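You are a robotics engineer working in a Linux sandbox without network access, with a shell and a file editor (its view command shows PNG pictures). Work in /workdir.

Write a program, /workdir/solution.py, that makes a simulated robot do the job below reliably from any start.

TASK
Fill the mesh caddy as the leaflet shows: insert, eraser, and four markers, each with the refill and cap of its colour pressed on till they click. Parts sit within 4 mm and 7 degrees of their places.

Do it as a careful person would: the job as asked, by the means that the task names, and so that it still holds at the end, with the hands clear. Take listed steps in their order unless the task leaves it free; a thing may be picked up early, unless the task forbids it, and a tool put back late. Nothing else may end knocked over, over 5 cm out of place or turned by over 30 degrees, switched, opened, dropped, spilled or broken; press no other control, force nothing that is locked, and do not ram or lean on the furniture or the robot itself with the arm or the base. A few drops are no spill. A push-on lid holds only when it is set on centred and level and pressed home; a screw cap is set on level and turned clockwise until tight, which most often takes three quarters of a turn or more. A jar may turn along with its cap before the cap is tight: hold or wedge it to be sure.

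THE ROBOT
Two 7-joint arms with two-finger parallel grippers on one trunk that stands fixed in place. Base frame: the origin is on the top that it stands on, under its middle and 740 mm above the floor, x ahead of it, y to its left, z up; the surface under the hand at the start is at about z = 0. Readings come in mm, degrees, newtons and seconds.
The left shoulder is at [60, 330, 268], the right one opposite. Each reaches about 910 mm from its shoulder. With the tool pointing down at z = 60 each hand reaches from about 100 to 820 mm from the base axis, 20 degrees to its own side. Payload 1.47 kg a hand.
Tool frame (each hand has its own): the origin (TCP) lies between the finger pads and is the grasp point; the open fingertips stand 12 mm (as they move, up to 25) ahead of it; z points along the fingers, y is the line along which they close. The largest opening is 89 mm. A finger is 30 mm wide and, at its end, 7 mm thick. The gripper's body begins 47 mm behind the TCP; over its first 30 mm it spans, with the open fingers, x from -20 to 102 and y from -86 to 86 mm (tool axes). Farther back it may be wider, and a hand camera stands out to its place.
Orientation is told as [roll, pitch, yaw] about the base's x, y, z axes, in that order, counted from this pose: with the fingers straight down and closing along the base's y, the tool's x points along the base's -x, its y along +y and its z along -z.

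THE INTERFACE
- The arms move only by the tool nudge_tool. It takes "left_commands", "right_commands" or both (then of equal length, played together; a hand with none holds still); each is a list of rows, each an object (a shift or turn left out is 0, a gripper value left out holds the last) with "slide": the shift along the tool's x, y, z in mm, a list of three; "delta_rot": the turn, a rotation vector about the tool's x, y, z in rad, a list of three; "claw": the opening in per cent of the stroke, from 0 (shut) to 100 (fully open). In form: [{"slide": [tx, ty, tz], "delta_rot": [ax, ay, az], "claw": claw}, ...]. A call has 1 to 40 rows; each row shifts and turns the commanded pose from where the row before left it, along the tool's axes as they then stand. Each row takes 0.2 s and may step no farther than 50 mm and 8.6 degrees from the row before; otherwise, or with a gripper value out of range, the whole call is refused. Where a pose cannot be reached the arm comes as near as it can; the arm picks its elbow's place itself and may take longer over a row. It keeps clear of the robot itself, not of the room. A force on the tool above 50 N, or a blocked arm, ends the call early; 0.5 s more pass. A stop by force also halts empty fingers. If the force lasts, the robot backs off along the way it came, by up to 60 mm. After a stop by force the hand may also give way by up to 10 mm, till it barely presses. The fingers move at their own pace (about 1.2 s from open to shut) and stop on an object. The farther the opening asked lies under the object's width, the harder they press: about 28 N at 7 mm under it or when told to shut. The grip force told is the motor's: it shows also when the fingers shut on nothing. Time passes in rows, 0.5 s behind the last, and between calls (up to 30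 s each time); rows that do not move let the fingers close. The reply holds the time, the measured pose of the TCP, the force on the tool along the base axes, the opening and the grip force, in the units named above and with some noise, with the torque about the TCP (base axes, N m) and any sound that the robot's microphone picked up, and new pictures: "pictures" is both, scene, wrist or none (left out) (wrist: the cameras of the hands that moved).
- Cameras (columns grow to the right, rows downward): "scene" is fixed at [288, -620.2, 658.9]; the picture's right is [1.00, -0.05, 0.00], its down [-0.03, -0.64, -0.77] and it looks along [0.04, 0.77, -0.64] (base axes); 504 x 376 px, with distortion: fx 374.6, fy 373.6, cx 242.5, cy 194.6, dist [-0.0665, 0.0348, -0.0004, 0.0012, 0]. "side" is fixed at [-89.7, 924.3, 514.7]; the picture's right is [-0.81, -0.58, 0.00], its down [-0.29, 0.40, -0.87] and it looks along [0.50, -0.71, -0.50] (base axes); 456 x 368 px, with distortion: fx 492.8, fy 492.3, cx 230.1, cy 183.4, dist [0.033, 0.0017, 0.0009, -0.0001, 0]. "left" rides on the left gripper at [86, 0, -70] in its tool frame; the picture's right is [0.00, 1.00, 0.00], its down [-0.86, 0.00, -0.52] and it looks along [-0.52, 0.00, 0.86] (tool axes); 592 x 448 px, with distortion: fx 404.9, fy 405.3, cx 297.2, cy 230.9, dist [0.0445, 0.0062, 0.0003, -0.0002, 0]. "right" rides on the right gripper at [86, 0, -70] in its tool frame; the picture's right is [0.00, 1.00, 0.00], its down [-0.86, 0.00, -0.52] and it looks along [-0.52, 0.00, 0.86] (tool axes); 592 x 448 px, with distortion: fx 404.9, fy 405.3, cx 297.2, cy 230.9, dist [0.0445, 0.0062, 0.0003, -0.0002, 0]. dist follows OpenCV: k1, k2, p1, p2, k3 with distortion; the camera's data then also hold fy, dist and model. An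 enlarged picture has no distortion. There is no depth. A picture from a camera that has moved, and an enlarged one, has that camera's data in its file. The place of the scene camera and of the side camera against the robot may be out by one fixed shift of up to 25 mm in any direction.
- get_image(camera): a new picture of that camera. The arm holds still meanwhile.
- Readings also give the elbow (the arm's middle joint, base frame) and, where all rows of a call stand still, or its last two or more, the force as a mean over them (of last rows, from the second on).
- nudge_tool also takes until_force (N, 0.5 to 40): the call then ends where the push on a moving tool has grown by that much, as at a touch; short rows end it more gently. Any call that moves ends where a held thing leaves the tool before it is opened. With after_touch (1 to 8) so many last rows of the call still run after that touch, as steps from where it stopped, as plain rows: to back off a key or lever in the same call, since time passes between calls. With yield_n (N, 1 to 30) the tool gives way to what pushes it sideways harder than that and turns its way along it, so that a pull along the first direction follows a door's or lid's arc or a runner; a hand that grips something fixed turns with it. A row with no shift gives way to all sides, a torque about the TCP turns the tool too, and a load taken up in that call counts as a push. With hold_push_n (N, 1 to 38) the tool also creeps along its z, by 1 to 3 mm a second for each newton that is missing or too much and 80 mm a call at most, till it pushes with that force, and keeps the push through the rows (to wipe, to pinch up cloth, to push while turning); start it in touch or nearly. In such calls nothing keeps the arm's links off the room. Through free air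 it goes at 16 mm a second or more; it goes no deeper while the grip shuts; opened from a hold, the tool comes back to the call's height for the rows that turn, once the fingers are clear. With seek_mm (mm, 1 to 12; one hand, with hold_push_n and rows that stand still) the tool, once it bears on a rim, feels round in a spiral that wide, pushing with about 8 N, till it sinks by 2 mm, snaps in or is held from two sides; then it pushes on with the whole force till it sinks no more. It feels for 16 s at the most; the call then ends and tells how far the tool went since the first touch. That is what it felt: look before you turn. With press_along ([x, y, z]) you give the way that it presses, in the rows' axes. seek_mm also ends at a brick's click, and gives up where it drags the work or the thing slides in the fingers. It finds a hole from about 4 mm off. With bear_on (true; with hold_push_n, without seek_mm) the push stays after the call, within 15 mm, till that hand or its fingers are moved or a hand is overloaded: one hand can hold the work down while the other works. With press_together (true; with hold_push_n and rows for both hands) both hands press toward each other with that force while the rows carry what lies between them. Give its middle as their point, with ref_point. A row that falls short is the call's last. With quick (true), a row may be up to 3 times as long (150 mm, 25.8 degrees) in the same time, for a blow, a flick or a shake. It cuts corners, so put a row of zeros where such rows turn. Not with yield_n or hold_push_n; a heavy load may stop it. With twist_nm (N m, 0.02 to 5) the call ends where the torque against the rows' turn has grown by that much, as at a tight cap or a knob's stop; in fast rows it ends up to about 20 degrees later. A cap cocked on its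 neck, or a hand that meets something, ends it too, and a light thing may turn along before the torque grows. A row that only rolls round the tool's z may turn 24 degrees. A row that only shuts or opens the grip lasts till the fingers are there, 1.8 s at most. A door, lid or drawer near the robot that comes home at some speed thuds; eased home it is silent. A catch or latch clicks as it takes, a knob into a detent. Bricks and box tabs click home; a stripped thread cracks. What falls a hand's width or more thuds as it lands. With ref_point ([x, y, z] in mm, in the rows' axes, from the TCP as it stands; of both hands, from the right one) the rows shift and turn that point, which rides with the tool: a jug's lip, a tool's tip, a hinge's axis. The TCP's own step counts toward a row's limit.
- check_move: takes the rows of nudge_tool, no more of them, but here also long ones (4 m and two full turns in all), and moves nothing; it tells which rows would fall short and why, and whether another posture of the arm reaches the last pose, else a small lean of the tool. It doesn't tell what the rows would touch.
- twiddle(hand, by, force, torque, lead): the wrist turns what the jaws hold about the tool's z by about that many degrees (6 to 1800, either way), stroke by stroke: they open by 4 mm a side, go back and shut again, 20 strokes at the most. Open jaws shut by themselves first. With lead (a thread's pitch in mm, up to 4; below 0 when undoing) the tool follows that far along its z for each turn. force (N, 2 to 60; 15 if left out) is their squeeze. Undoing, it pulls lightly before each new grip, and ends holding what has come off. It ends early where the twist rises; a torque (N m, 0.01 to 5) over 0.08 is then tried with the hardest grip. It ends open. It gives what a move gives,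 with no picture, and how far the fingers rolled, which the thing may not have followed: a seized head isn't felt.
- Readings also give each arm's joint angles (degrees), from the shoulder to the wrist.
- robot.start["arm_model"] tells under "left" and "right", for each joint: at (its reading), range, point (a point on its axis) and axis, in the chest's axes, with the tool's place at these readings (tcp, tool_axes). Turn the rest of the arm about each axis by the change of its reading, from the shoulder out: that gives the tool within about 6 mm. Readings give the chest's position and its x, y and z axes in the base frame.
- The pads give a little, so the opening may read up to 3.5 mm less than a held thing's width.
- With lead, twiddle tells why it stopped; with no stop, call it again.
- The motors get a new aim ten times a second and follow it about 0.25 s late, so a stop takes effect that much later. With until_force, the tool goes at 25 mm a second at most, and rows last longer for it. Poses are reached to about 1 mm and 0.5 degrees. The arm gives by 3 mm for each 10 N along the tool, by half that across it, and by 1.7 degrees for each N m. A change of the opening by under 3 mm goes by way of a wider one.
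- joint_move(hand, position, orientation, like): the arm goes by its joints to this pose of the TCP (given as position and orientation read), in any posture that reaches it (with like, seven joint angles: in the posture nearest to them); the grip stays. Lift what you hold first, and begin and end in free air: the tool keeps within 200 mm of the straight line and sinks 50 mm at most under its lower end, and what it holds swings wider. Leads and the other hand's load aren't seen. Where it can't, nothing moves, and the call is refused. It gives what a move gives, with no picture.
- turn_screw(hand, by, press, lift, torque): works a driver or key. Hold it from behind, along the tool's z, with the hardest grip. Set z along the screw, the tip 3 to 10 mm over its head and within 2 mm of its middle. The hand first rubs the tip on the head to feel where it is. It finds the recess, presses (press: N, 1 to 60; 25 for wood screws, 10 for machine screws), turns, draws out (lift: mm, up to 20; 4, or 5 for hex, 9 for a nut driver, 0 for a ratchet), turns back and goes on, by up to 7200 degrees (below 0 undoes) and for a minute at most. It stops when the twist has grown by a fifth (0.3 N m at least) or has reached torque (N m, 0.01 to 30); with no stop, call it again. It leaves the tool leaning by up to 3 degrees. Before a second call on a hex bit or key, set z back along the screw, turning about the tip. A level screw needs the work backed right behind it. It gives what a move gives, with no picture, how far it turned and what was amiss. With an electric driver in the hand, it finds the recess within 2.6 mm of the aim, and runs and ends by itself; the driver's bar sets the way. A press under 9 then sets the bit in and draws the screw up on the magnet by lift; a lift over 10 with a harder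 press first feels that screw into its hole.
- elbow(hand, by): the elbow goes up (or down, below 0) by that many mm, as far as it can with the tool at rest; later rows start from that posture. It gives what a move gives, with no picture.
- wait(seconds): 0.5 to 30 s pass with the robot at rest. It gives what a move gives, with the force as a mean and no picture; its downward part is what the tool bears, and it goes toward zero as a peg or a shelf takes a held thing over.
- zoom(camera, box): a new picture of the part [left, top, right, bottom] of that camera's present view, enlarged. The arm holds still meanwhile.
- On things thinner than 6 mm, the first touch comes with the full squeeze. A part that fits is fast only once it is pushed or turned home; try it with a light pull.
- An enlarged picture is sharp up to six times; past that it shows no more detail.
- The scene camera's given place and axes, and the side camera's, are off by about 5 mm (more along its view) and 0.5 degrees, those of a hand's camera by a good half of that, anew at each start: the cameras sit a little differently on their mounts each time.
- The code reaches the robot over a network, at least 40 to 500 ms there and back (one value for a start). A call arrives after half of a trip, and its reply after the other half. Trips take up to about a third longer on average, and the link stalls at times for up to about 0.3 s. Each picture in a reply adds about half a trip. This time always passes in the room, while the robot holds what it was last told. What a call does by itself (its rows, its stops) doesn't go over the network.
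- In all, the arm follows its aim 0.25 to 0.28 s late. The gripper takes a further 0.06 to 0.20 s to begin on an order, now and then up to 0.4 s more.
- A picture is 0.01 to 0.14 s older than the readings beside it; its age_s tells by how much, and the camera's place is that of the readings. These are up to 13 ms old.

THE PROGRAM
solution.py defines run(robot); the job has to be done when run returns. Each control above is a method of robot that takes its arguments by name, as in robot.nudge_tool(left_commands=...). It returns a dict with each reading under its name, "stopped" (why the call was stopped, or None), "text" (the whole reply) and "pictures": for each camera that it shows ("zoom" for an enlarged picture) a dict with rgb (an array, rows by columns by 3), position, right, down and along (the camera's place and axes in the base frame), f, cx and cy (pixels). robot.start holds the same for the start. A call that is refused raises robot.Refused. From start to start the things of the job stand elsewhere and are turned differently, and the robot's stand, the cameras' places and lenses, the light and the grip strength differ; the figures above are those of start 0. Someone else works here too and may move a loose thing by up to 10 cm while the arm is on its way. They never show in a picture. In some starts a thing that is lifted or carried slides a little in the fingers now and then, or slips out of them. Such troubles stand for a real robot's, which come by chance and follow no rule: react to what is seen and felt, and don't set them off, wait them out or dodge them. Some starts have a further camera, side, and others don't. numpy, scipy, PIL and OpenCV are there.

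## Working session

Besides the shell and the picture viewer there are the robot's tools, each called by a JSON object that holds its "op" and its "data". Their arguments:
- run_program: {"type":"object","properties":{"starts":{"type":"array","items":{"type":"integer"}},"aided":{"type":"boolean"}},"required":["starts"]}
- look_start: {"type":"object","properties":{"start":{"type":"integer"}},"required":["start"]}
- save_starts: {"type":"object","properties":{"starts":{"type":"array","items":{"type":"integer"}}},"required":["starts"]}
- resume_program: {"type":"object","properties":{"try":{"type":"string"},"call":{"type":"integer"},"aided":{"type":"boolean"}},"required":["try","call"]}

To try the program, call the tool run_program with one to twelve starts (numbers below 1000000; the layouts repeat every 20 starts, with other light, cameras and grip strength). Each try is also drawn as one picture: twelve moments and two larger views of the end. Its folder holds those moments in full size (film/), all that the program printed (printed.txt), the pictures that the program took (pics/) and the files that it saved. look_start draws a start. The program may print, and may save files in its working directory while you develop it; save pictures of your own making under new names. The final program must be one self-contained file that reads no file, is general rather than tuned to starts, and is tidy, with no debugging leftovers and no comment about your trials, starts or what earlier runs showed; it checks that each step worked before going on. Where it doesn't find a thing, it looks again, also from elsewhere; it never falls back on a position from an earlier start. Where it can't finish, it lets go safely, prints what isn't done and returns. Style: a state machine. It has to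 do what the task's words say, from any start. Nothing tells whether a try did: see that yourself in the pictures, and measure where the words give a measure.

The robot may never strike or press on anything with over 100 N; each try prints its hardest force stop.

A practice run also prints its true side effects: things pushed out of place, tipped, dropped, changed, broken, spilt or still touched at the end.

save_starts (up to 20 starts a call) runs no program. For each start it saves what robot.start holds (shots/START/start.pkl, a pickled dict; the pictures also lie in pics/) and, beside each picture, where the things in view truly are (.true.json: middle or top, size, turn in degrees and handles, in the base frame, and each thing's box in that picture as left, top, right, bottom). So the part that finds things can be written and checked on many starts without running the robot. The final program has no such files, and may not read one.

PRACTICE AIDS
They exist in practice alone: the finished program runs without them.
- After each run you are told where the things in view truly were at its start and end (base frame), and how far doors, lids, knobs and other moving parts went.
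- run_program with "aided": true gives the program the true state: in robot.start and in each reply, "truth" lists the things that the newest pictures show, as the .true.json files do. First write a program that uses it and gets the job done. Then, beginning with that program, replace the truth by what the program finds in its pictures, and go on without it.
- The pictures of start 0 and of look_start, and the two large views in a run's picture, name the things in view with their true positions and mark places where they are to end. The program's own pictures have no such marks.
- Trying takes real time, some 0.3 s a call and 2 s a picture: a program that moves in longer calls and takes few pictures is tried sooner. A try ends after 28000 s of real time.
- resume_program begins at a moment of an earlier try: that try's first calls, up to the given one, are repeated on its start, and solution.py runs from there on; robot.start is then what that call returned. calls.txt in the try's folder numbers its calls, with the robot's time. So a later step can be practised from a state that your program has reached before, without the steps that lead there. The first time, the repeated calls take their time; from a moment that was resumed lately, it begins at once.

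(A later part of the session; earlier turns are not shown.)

```bash
cd /workdir && wc -l src/*.py && cat build.sh
```

```text
  248 src/p1_geometry.py
  370 src/p2_vision.py
  374 src/p3_motion.py
  254 src/p4_desk.py
  435 src/p5_job.py
   26 src/x_collect.py
   87 src/x_log.py
   10 src/x_probe.py
   30 src/x_snap.py
 1834 total
#!/bin/sh
cd /workdir; cat src/p1_geometry.py src/p2_vision.py src/p3_motion.py src/p4_desk.py src/p5_job.py "$@" > solution.py; python3 -m py_compile solution.py
```

```bash
cd /workdir && cat src/p1_geometry.py
```

```text
"""Fill the mesh caddy as its leaflet shows: insert, barrels, refills, caps, eraser.

The parts are found with the hand cameras by fitting their known shapes to the
pictures. Every grasp and placing is picked from many candidates with a
collision model of the desk. A state machine works through the leaflet's steps
and checks each of them. Lengths are in mm, angles in degrees, and a pose is a
4 x 4 matrix in the base frame.
"""
from collections import namedtuple
from contextlib import suppress
from itertools import product

import cv2
import numpy as np
from scipy.spatial.transform import Rotation

# ------------------------------------------------------------------ geometry

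X, Y, Z = np.eye(3)
inverse = np.linalg.inv


def unit(vectors):
    return vectors / np.maximum(np.linalg.norm(vectors, axis=-1, keepdims=True), 1e-9)


def frame(position=(0, 0, 0), rotation=np.eye(3)):
    pose = np.eye(4)
    pose[:3, :3], pose[:3, 3] = rotation, position
    return pose


def turn(axis, degrees):
    return frame(rotation=cv2.Rodrigues(np.radians(degrees) * np.asarray(axis, float))[0])


def twist(step):
    """The pose made of a shift (first three) and a rotation vector (last three)."""
    return frame(step[:3]) @ turn(step[3:], 1)


def untwist(pose):
    return np.r_[pose[:3, 3], Rotation.from_matrix(pose[:3, :3]).as_rotvec(degrees=True)]


def from_axes(position, *axes):
    return frame(position, Rotation.from_matrix(np.transpose(axes)).as_matrix())


def along(position, axis, side):
    """A pose with its z on `axis` and its x as near to `side` as can be."""
    y = unit(np.cross(axis, side))
    return from_axes(position, np.cross(y, axis), y, axis)


def apply(pose, points):
    """Carry points (n, 3) by a pose, or by each of a stack of poses."""
    return points @ np.swapaxes(pose[..., :3, :3], -1, -2) + pose[..., None, :3, 3]


def heading(degrees):
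    return np.array([np.cos(np.radians(degrees)), np.sin(np.radians(degrees)), 0])


def angle_between(a, b):
    return np.degrees(np.arccos(np.clip(unit(a) @ unit(b), -1, 1)))


# -------------------------------------------------------------------- shapes

class Piece:
    """A convex prism with rounded corners; `profile` lists (height, inset) from below."""

    def __init__(self, length, width, radius, profile, tinted=True, at=(0, 0)):
        self.tinted, self.radius = tinted, radius
        self.low, self.high = profile[0][0], profile[-1][0]
        self.centre = np.array([*at, (self.low + self.high) / 2])
        self.core = np.array([length / 2 - radius, width / 2 - radius])
        angles = np.radians(np.arange(3.75, 360, 7.5))
        rim = np.c_[np.cos(angles), np.sin(angles)]
        self.vertices = np.vstack([
            np.c_[at + np.sign(rim) * self.core + rim * (radius - inset), np.full(len(rim), z)]
            for z, inset in profile])

    def distance(self, points):
        offset = np.abs(points - self.centre)
        x, y = offset[..., 0] - self.core[0], offset[..., 1] - self.core[1]
        flat = (np.hypot(np.maximum(x, 0), np.maximum(y, 0))
                + np.minimum(np.maximum(x, y), 0) - self.radius)
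        z = offset[..., 2] - (self.high - self.low) / 2
        return (np.hypot(np.maximum(flat, 0), np.maximum(z, 0))
                + np.minimum(np.maximum(flat, z), 0))

    def entry(self, origin, rays):
        """How far each ray runs before it meets the piece; infinite where it misses."""
        origin, rays = origin - self.centre, rays + 1e-9
        half = np.r_[self.core + self.radius, (self.high - self.low) / 2]
        near = ((-np.sign(rays) * half - origin) / rays).max(-1)
        far = ((np.sign(rays) * half - origin) / rays).min(-1)
        if not self.core.any():
            pace = np.sum(rays[:, :2] ** 2, -1)
            middle = -rays[:, :2] @ origin[:2] / pace
            square = middle ** 2 - (origin[:2] @ origin[:2] - self.radius ** 2) / pace
            chord = np.sign(square) * np.sqrt(np.abs(square))
            near, far = np.maximum(near, middle - chord), np.minimum(far, middle + chord)
        return np.where((near <= far) & (far > 0), near, np.inf)


def drum(radius, profile, tinted=True, at=(0, 0)):
    return Piece(2 * radius, 2 * radius, radius, profile, tinted, at)


def block(length, width, low, high, radius=0.1, tinted=True, at=(0, 0)):
    return Piece(length, width, radius, [(low, 0), (high, 0)], tinted, at)


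def basket(length, width, rim, y):
    """A mesh wall under a round wire."""
    return Piece(length, width, 6.5, [(3, 1.5), (rim - 1.5, 0), (rim - 0.4, 0.4), (rim, 1.5)], at=(0, y))


# The leaflet's colours from left to right, seen from the tray, and the holes for them.
COLOURS = ('black', 'red', 'blue', 'green')
HOLES = (-54, -18, 18, 54)
CADDY_FLOOR, CADDY_RIM, TRAY_RIM = 4, 44.4, 18.4
COMPARTMENT_Y, TRAY_Y = 32.4, -29.5
INSERT_HEIGHT, ERASER_HEIGHT, CAP_HEIGHT = 52, 32, 45
BARREL_SHOULDER, BARREL_LENGTH, REFILL_COLLAR = 85.3, 95.2, 66.2
RACK_FLOOR, RACK_HEIGHT, RACK_PITCH = 4, 36, 42

# Each shape stands on z = 0. Its tinted pieces have the colour by which it is seen.
SHAPES = {
    'caddy': [block(160, 123, 1, 3),
              basket(159, 55, CADDY_RIM, COMPARTMENT_Y), basket(121.6, 62, TRAY_RIM, TRAY_Y)],
    'insert': [block(150, 46, 0, INSERT_HEIGHT - 0.01, tinted=False)]
    + [drum(11.6, [(INSERT_HEIGHT, 0)], at=(x, 0)) for x in HOLES],
    'eraser': [block(108, 48, 0, 9.9, 2, tinted=False),
               Piece(110, 50, 3.6, [(9.9, 0), (28.6, 0), (30.4, 0.8), (31.2, 2.5), (ERASER_HEIGHT, 8)])],
    'barrel': [drum(10.25, [(0, 4.3), (1.3, 1.3), (4.3, 0), (14.2, 0)]),
               drum(10.25, [(14.2, 0), (73.3, 0)], tinted=False),
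               drum(10.25, [(73.3, 0), (BARREL_SHOULDER, 0)]),
               drum(8.5, [(BARREL_SHOULDER, 0), (94.6, 0), (BARREL_LENGTH, 0.6)])],
    'refill': [drum(5.9, [(0, 1.8), (1.8, 0), (REFILL_COLLAR, 0)]),
               drum(8.3, [(REFILL_COLLAR, 0), (76, 0), (85.7, 5.3)], tinted=False),
               drum(2.5, [(85.7, 0), (91, 0), (93.5, 1)])],
    'cap': [drum(11.15, [(0, 0), (43, 0), (CAP_HEIGHT, 2)])],
    'rack': [block(170, 44, 0, RACK_HEIGHT - 0.01, tinted=False),
             block(170, 44, RACK_HEIGHT, RACK_HEIGHT)],
    'leaflet': [block(420, 300, -100, -0.01, tinted=False, at=(0, 150)),
                block(420, 300, 0, 0, at=(0, 150))],
}
ROUND = ('barrel', 'refill', 'cap')


class Thing:
    """A shape with a colour and, once it has been seen, a pose."""

    def __init__(self, kind, colour=None, pose=None, pieces=None):
        self.kind, self.colour, self.pose = kind, colour, pose
        self.pieces = pieces or SHAPES[kind]
        self.name = f'{colour} {kind}' if kind in ROUND else kind
        self.vertices = np.vstack([piece.vertices for piece in self.pieces])
        low, high = self.vertices.min(0), self.vertices.max(0)
        self.middle, self.size = (low + high) / 2, high - low

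    def at(self, pose):
        return Thing(self.kind, self.colour, pose, self.pieces)

    def point(self, *local):
        return apply(self.pose, np.array([local], float))[0]

    @property
    def centre(self):
        return self.point(*self.middle)

    @property
    def axis(self):
        return self.pose[:3, 2]

    @property
    def upright(self):
        return self.axis[2] > 0.9

    def distance(self, points):
        local = (points - self.pose[:3, 3]) @ self.pose[:3, :3]
        return np.min([piece.distance(local) for piece in self.pieces], axis=0)

    def spheres(self, pose):
        """Rows of (x, y, z, radius) that fill the shape at that pose."""
        radius = self.size.min() / 2 if self.kind in ROUND else 10
        reach = np.maximum(self.size / 2 - radius, 0)
        ticks = [np.linspace(-r, r, int(np.ceil(r / radius)) + 1) for r in reach]
        grid = np.stack(np.meshgrid(*ticks), -1).reshape(-1, 3) + self.middle
        return np.c_[apply(pose, grid), np.full(len(grid), radius)]


def clearance(things, centres, radii, far=60):
    """The least gap between spheres (..., n, 3) and the things, up to `far`."""
    gaps = np.full(centres.shape[:-1], float(far))
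    radii = np.broadcast_to(radii, gaps.shape)
    for thing in things:
        reach = np.linalg.norm(thing.size) / 2 + far + radii
        near = np.einsum('...i,...i', *2 * [centres - thing.centre]) < reach ** 2
        if near.any():
            gaps[near] = np.minimum(gaps[near], thing.distance(centres[near]) - radii[near])
    return gaps.min(-1)


# ------------------------------------------------------------------- gripper

FULL_OPENING, PAD_HALF_WIDTH, BODY_SPHERES = 88.8, 15, 12
TOOL_DOWN = np.diag([-1., 1, -1, 1])
CAMERA_ON_TOOL = from_axes([86.3, 0, -70], Y, [-0.856, 0, -0.517], [-0.517, 0, 0.856])


def fingertip(opening):
    """How far the fingertips stand ahead of the TCP: they swing on a linkage."""
    return np.sqrt(55 ** 2 - (opening / 2 - 8.5) ** 2) - 29.7


def gripper_spheres(opening):
    """Rows of (x, y, z, radius) in the tool frame: both fingers, then body and camera."""
    tip, inner = fingertip(opening), opening / 2
    pivot = np.array([0, inner + 11.5, tip - 46, 8])
    knuckle = np.array([0, np.interp(opening, [21, 50, 89], [53, 64, 78]),
                        np.interp(opening, [21, 50, 89], [-45, -51, -65]), 9])
    finger = [(x, inner + 3.75, tip - 3.75 - back, 3.75)
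              for x in np.linspace(-11.5, 11.5, 5) for back in (0, 7, 14, 22, 31)]
    finger += [(x, inner + 8, tip - back, 5.5) for x in (-3, 3) for back in (13.5, 22, 30, 38)]
    finger += [pivot + [x, 0, 0, 0] for x in (-7, 7)]
    finger += list(np.linspace(pivot, knuckle, 5)[1:]) + [(knuckle + [0, 50, -80, 9]) / 2]
    finger = np.array(finger)
    body = [(0, y, z, 30) for y in (-25, 0, 25) for z in (-73, -100, -128)]
    body += [(-35, 0, -110, 26), (62, 0, -120, 16), (96, 0, -86, 29)]
    return np.vstack([finger, finger * [1, -1, 1, 1], body])


def fingers(tool, opening):
    """The two fingers with a rim around them, as they hide things from a camera."""
    tip, inner = fingertip(opening), opening / 2
    pieces = [piece for side in (-1, 1) for piece in (
        block(35, 11, tip - 60, tip + 2.5, at=(0, side * (inner + 4.5))),
        block(22, 12, tip - 60, tip - 6, at=(0, side * (inner + 12))))]
    return Thing('fingers', 'black', tool, pieces)


class Trouble(Exception):
    """A step did not go as planned."""
```

```bash
cd /workdir && cat src/p2_vision.py
```

```text
# -------------------------------------------------------------------- vision

TINTED = 0.35
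# The parts of an outline that have to lie on edges in a picture.
LOST, FOUND, SURE = 0.45, 0.6, 0.8
# The part of an outline that has to be in sight to judge a thing by it.
SEEN = 0.4
# How far a fit may move a thing along and about the axes.
ON_DESK = np.array([30, 30, 0.01, 0.01, 0.01, 30])
NEARLY_STILL = np.array([2, 2, 0.01, 0.01, 0.01, 2])
LYING_STILL = np.array([4, 4, 1, 0.01, 0.01, 4])
JUST_SEATED = np.array([2, 2, 2, 2, 2, 1])
GRIPPED = np.array([0.15, 0.15, 0.15, 0.15, 0.15, 0.01])
SLIDING = np.array([3, 0.3, 3, 0.3, 3, 0.01])
FIXED = np.full(6, 0.01)
MOUNT_SPREAD = np.array([3, 3, 6, 0.35, 0.35, 0.35])

Outline = namedtuple('Outline', 'points normals signs share')
Match = namedtuple('Match', 'support share')


def tint(rgb, colour):
    """How strongly pixels show a colour: about 0 for the desk, over TINTED for a part."""
    red, green, blue = np.moveaxis(rgb, -1, 0)
    high, low = np.maximum(np.maximum(red, green), blue), np.minimum(np.minimum(red, green), blue)
    if colour == 'black':
        return -0.8 * np.log(high + 0.03) - 1.5 * np.maximum((high - low) / (high + 0.2) - 0.1, 0)
    if colour == 'white':
        return 1.6 * np.log(low + 0.03)
    lead = {'red': 1.4 * (red - np.maximum(green, blue)),
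            'green': 2 * np.minimum(green - red, 2 * (green - blue)),
            'blue': 1.4 * (blue - np.maximum(red, green)),
            'yellow': np.minimum(red, green) - blue}
    return np.maximum(lead[colour], 0) / (high + 0.1)


def sample(image, pixels):
    pixels = pixels.astype(np.float32)
    return cv2.remap(image, pixels[..., 0], pixels[..., 1], cv2.INTER_LINEAR,
                     borderMode=cv2.BORDER_REPLICATE)


class View:
    """A picture of a hand's camera, without distortion and with the desk's grey as 1."""

    def __init__(self, picture, hand):
        self.hand = hand
        self.reported = from_axes(*(picture[key] for key in ('position', 'right', 'down', 'along')))
        self.tool = self.reported @ inverse(CAMERA_ON_TOOL)
        self.fingers = fingers(self.tool, hand.opening)
        self.load = hand.load and hand.load.at(self.tool @ hand.hold)
        self.focal, self.centre = picture['f'], np.array([picture['cx'], picture['cy']])
        rgb = picture['rgb'].astype(np.float32)
        self.size = np.array(rgb.shape[1::-1])
        some = rgb[::4, ::4].reshape(-1, 3)
        greys = some[(np.ptp(some, axis=1) < 0.3 * some.max(1)) & (some.max(1) > 70)]
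        grey = np.median(greys, 0) if len(greys) else np.full(3, 130, np.float32)
        self.rgb = cv2.GaussianBlur(rgb / grey, (0, 0), 0.7)
        self.tints = {}

    @property
    def pose(self):
        return self.reported @ self.hand.mount

    def project(self, points):
        pose = self.pose
        local = (points - pose[:3, 3]) @ pose[:3, :3]
        return self.centre + self.focal * local[..., :2] / np.maximum(local[..., 2:], 1)

    def rays(self, pixels):
        local = np.c_[(pixels - self.centre) / self.focal, np.ones(len(pixels))]
        return unit(local) @ self.pose[:3, :3].T

    def contains(self, pixels, border=0):
        return np.all((pixels >= border) & (pixels <= self.size - 1 - border), -1)

    def tint(self, colour):
        if colour not in self.tints:
            self.tints[colour] = tint(self.rgb, colour)
        return self.tints[colour]

    def cast(self, pixels, things):
        """The pieces of the things and the hand, and how far each pixel's ray runs to each."""
        origin, rays = self.pose[:3, 3], self.rays(pixels)
        pieces, depths = [], []
        for thing in filter(None, dict.fromkeys([*things, self.fingers, self.load])):
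            offset = thing.centre - origin
            if offset @ offset - np.max(rays @ offset, initial=0) ** 2 < thing.size @ thing.size / 4:
                turned = thing.pose[:3, :3]
                for piece in thing.pieces:
                    pieces.append((thing, piece))
                    depths.append(piece.entry((origin - thing.pose[:3, 3]) @ turned, rays @ turned))
        return pieces, np.reshape(depths, (len(pieces), len(pixels)))

    def rim(self, thing, piece):
        """Points on the contour of a piece, in its own frame, and its normals in the picture."""
        pixels = self.project(apply(thing.pose, piece.vertices))
        hull = cv2.convexHull(pixels.astype(np.float32), returnPoints=False)[:, 0]
        hull = np.r_[hull, hull[0]]
        sides = np.diff(pixels[hull], axis=0)
        arc = np.r_[0, np.cumsum(np.linalg.norm(sides, axis=1))]
        marks = np.linspace(0, arc[-1], int(np.clip(arc[-1] / 3, 16, 200)), endpoint=False)
        points = np.transpose([np.interp(marks, arc, column) for column in piece.vertices[hull].T])
        tangents = unit(sides[np.minimum(np.searchsorted(arc, marks, 'right'), len(sides)) - 1])
        return points, tangents[:, ::-1] * [1, -1]

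    def outline(self, thing, others):
        """Where the thing's colour ends in this view, as far as that can be seen."""
        rims = [self.rim(thing, piece) for piece in thing.pieces]
        points, normals = (np.vstack(part) for part in zip(*rims))
        owners = np.repeat(np.arange(len(rims)), [len(rim[0]) for rim in rims])
        tinted = np.array([piece.tinted for piece in thing.pieces])[owners]
        world = apply(thing.pose, points)
        pixels, ranges = self.project(world), np.linalg.norm(world - self.pose[:3, 3], axis=1)
        pieces, depths = self.cast(np.vstack([pixels - 1.5 * normals, pixels + 3 * normals]),
                                   [thing, *others])
        own = np.array([owner is thing for owner, _ in pieces] + [False])
        alike = np.array([piece.tinted and owner.colour == thing.colour
                          for owner, piece in pieces] + [False])
        inside, outside = np.split(np.vstack([depths, np.full(2 * len(points), 1e6)]), 2, axis=1)
        if not own.any():
            return Outline(points[:0], normals[:0], owners[:0], 0)
        each = np.arange(len(points))
        surface = np.minimum(inside[owners, each], ranges + 3)
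        inside[owners, each] = outside[owners, each] = np.inf
        beside = np.where(own[:, None], outside, np.inf).argmin(0)
        beside_alike = alike[beside] & np.isfinite(outside[beside, each])
        edge = (inside[own].min(0) >= surface - 0.001) & (tinted != beside_alike)
        seen = (edge & self.contains(pixels, 4) & (inside[~own].min(0) >= surface - 1)
                & (outside[~own].min(0) >= ranges - 3) & (tinted != alike[outside.argmin(0)]))
        return Outline(points[seen], normals[seen], np.where(tinted, 1, -1)[seen],
                       seen.sum() / max(edge.sum(), 1))

    def edges(self, thing, outline, reach):
        """Look along the outline's normals for the edge: its pixels, and where there is one."""
        steps = np.arange(-reach - 3, reach + 4)
        pixels = self.project(apply(thing.pose, outline.points))
        outward = outline.normals * outline.signs[:, None]
        profiles = sample(self.rgb, pixels[:, None] + steps[:, None] * outward[:, None])
        tints = tint(profiles, thing.colour)
        slopes = np.linalg.norm(profiles[:, 2:] - profiles[:, :-2], axis=-1)[:, 1:-1]
        falls = (tints[:, :-6] - tints[:, 6:] > 0.15) | (tints[:, 1:-5] - tints[:, 5:-1] > 0.15)
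        before, here, after = slopes[:, :-2], slopes[:, 1:-1], slopes[:, 2:]
        faintest = 0 if thing.kind == 'insert' else 0.15      # light falls on the walls of its holes
        peaks = falls & (tints[:, 1:-5] > faintest) & (here >= before) & (here > after)
        strength = peaks * np.sqrt(here) / (1 + (steps[3:-3] / reach) ** 2)
        best = np.arange(len(pixels)), strength.argmax(1)
        bend = np.minimum(before[best] - 2 * here[best] + after[best], -1e-6)
        offsets = steps[3:-3][best[1]] + np.clip((before - after)[best] / (2 * bend), -1, 1)
        return pixels + offsets[:, None] * outward, peaks[best]

    def match(self, thing, others, allowed=1.8):
        """The part of the visible outline that lies on edges, and the part that is visible."""
        outline = self.outline(thing, others)
        if len(outline.points) < 10:
            return Match(0, 0)
        pixels, found = self.edges(thing, outline, int(allowed) + 1)
        misses = np.linalg.norm(pixels - self.project(apply(thing.pose, outline.points)), axis=1)
        return Match(np.mean(found * np.exp(-(misses / allowed) ** 4)), outline.share)

    def reaches(self, thing, doubt):
        """How many pixels to search in each round of a fit that starts `doubt` mm off."""
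        scale = self.focal / np.linalg.norm(thing.centre - self.pose[:3, 3])
        return np.geomspace(max(doubt * scale, 4), 3, 4).round().astype(int).tolist() + [3]


def levers(points, pulls, pose):
    """How shifts along and turns about the axes of a pose move points along `pulls`."""
    return np.c_[pulls @ pose[:3, :3], np.radians(np.cross(points - pose[:3, 3], pulls)) @ pose[:3, :3]]


def fit(things, views, others, reaches, spread=ON_DESK, pivot=None, hand=None):
    """Move the things until their outlines lie on the edges that the views show.

    `spread` tells how far they may move along and about the axes of the base,
    or those of `pivot`. With `hand`, the mount of its camera is fitted too.
    """
    spreads = np.r_[np.tile(spread, len(things)), MOUNT_SPREAD if hand else FIXED]
    moved = np.r_[np.zeros(6 * len(things)), untwist(hand.mount) if hand else np.zeros(6)]
    for reach in reaches:
        pivots = [frame(thing.centre) if pivot is None else pivot for thing in things]
        rows, misses, weights = [np.zeros((0, len(spreads)))], [[]], [[]]
        for view in views:
            for number, thing in enumerate(things):
                outline = view.outline(thing, [t for t in (*things, *others) if t is not thing])
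                if len(outline.points) < 10:
                    continue
                pixels, found = view.edges(thing, outline, reach)
                world, normals = apply(thing.pose, outline.points[found]), outline.normals[found]
                here = view.project(world)
                pulls = np.transpose([np.sum((view.project(world + 0.01 * axis) - here) * normals, 1)
                                      for axis in np.eye(3)]) / 0.01
                row = np.zeros((len(world), len(spreads)))
                row[:, 6 * number:6 * number + 6] = levers(world, pulls, pivots[number])
                if view.hand is hand:
                    row[:, -6:] = -levers(world, pulls, view.pose)
                rows.append(row)
                misses.append(np.sum((pixels[found] - here) * normals, 1))
                weights.append(np.full(len(world), min(60 / len(found), 2)))
        rows, misses, weights = np.vstack(rows), np.concatenate(misses), np.concatenate(weights)
        step = np.zeros(len(spreads))
        for scale in np.geomspace(reach, max(0.15 * reach, 0.6), 5):
            weighted = rows.T * weights / (1 + ((misses - rows @ step) / scale) ** 2) ** 2
            step = np.linalg.solve(weighted @ rows + np.diag(spreads ** -2.),
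                                   weighted @ misses - moved / spreads ** 2)
        moved += step
        for thing, about, part in zip(things, pivots, step.reshape(-1, 6)):
            thing.pose = about @ twist(part) @ inverse(about) @ thing.pose
        if hand:
            hand.mount = hand.mount @ twist(step[-6:])


def resting_poses(thing):
    """The ways in which a loose thing can rest on the desk, all over the origin."""
    if thing.kind not in ROUND:
        return np.array([turn(Z, yaw) for yaw in range(0, 360 if thing.kind == 'caddy' else 180, 6)])
    slope = 1.7 if thing.kind == 'refill' else 0
    lying = frame([0, 0, thing.pieces[0].radius]) @ turn(Y, 90 - slope)
    upright = frame([0, 0, RACK_FLOOR if thing.kind == 'refill' else 0])
    return np.array([upright] + [turn(Z, yaw) @ lying for yaw in range(0, 360, 8)])


def likeness(view, thing, poses):
    """A quick score for many poses: the colour within the tinted pieces, less that around them."""
    inner, outer = [], []
    for piece in thing.pieces:
        if piece.tinted:
            probes = piece.vertices[::6]
            if piece.core.any():
                corners = piece.vertices[6::12].reshape(-1, 4, 3)[[0, -1]]
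                probes = np.linspace(corners, np.roll(corners, 1, 1), 8)[:-1].reshape(-1, 3)
                probes = np.unique(probes, axis=0)
            spokes = probes - piece.centre
            inner.append(probes - 0.3 * np.clip(spokes, -14, 14) - 0.03 * spokes)
            outer.append(probes + 5 * unit(spokes * [1, 1, 0.5]) + 0.05 * spokes)
    colour = np.clip(view.tint(thing.colour), -TINTED, 1.5 * TINTED)
    pixels = [view.project(apply(poses, np.vstack(points))) for points in (inner, outer)]
    contrast = sample(colour, pixels[0]) - 0.7 * sample(colour, pixels[1])
    return np.mean(contrast * view.contains(pixels[1]), 1)


def patch_poses(view, thing, others):
    """For each patch of the thing's colour, the poses that put a tinted piece on it."""
    mask = (view.tint(thing.colour) > TINTED).astype(np.uint8)
    depths = view.cast(np.c_[columns, rows], [other for other in others if other.kind != 'rack'])[1]
    mask[rows, columns] = np.isinf(depths).all(0)
    _, _, boxes, middles = cv2.connectedComponentsWithStats(mask)
    rests, origin = resting_poses(thing), view.pose[:3, 3]
    tinted = [piece for piece in thing.pieces if piece.tinted]
    anchors = np.array([piece.centre for piece in tinted])
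    if thing.kind == 'caddy':
        anchors = np.mgrid[-20:21:10, -20:21:10, 12:13].reshape(3, -1).T
    anchors = apply(rests, anchors)
    sizes = np.sort([np.ptp(piece.vertices, axis=0) for piece in tinted])
    for area, ray in zip(boxes[1:, cv2.CC_STAT_AREA], view.rays(middles[1:])):
        extent = np.sqrt(area) * origin[2] / max(-ray[2], 0.01) / view.focal
        if 0.4 * sizes[:, 1].min() < extent < 1.8 * sizes.max() and ray[2] < -0.25:
            spots = origin + ray * (anchors[..., 2:] - origin[2]) / ray[2]
            poses = np.repeat(rests, anchors.shape[1], 0)
            poses[:, :3, 3] += (spots - anchors).reshape(-1, 3)
            yield poses


def distinct(thing, poses, scores, count, apart=None):
    """The numbers of the best poses that differ from each other."""
    apart = apart or 0.2 * thing.size.max()
    corners = np.array([[0, 0, 0], thing.size / 2 * (Z if thing.kind in ROUND else X)])
    marks = apply(poses, corners + thing.middle)
    left, chosen = np.argsort(-scores), []
    while len(left) and len(chosen) < count:
        chosen.append(left[0])
        left = left[np.linalg.norm(marks[left] - marks[left[0]], axis=-1).max(1) > apart]
    return chosen


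def confirm(thing, view, others, doubt):
    """Fit a copy of the thing to one view, allowing for the camera's error; return it and its match."""
    trial = thing.at(thing.pose)
    if len(view.outline(trial, others).points) < 10:
        return trial, Match(0, 0)
    depth = 0.3 if view.hand.calibrated else 4
    spread = np.array([doubt, doubt, depth, 0.01, 0.01, doubt])
    fit([trial], [view], others, view.reaches(trial, doubt), spread)
    match = view.match(trial, others)
    ray = trial.centre - view.pose[:3, 3]
    trial.pose = frame(ray * (thing.centre - trial.centre)[2] / ray[2]) @ trial.pose
    return trial, match


def follow(thing, view, others):
    """Like confirm, but a poor match is tried again from other poses near by."""
    tries = [confirm(thing, view, others, 10)]
    if tries[0][1].share > SEEN and tries[0][1].support < SURE:
        poses = poses_around(thing, 15, 3, 15, 3)
        tries += [confirm(thing.at(poses[i]), view, others, 4)
                  for i in distinct(thing, poses, likeness(view, thing, poses), 2, 5)]
    return max(tries, key=lambda result: result[1].support * min(result[1].share, tries[0][1].share))


def find(thing, views, others, hints=(), company=()):
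    """The thing's pose and how well the views bear it out, from 0 to 1.

    `hints` are poses to try first; `company` are things, posed in the thing's
    frame, that go with it.
    """
    def around(pose):
        rack = [Thing('rack', pose=pose @ frame(-RACK_FLOOR * Z))]
        return [*others, *(other.at(pose @ other.pose) for other in company),
                *(rack if thing.kind == 'refill' and pose[2, 2] > 0.9 else [])]

    def weigh(leads):
        best, doubt = (None, 0), min(6 + 0.04 * thing.size.max(), 14)
        for _, view, pose in sorted(leads, key=lambda lead: -lead[0])[:20]:
            trial, match = confirm(thing.at(pose), view, around(pose), doubt)
            if match.support > max(best[1] - 0.1, 0.4) and not overlaps(trial, others):
                supports, shares = np.transpose([
                    match if other is view else confirm(trial, other, around(trial.pose), doubt)[1]
                    for other in views])
                quality = supports @ shares / max(shares.sum(), 0.8 if thing.kind == 'cap' else 0.5)
                best = (trial.pose, quality) if quality > best[1] else best
        return best

    best = (None, 0)
    if len(hints):
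        scores = np.array([likeness(view, thing, hints) for view in views])
        total = scores.sum(0)
        best = weigh([(total[i], views[scores[:, i].argmax()], hints[i])
                      for i in distinct(thing, hints, total, 5)])
    if best[1] < FOUND and thing.colour != 'white':
        leads = []
        for view in views:
            for poses in patch_poses(view, thing, others):
                scores = likeness(view, thing, poses)
                leads += [(scores[i], view, poses[i]) for i in {0, *distinct(thing, poses, scores, 4)}]
        best = weigh(leads)
    return best


def overlaps(thing, others):
    return any(other.distance(thing.centre) < 0 for other in others)


def leaflet_poses():
    """Where a leaflet may lean at the back of the desk, facing the robot."""
    return np.array([frame([x, y, 6]) @ turn(Z, yaw) @ turn(X, 60) for x in range(420, 640, 8)
                     for y in range(-320, 321, 16) for yaw in range(-104, -75, 4)])


def rack_poses(refill):
    """Where the rack may be, given one refill that stands in it."""
    return np.array([frame(refill.centre * [1, 1, 0]) @ turn(Z, yaw) @ frame(slot * RACK_PITCH * X)
                     for slot in (0.5, 1.5) for yaw in range(0, 360, 3)])


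def slot_poses(rack):
    return np.array([rack.pose @ frame([slot * RACK_PITCH, 0, RACK_FLOOR])
                     for slot in (-1.5, -0.5, 0.5, 1.5)])


def poses_around(thing, reach, step, swing, swing_step):
    """The thing's pose, shifted over the desk and turned about its middle."""
    shifts = np.mgrid[-reach:reach + 1:step, -reach:reach + 1:step, :1].reshape(3, -1).T
    turned = [frame(thing.centre) @ turn(Z, yaw) @ frame(-thing.centre) @ thing.pose
              for yaw in range(-swing, swing + 1, swing_step)]
    poses = np.repeat(turned, len(shifts), 0)
    poses[:, :3, 3] += np.tile(shifts, (len(turned), 1))
    return poses
```

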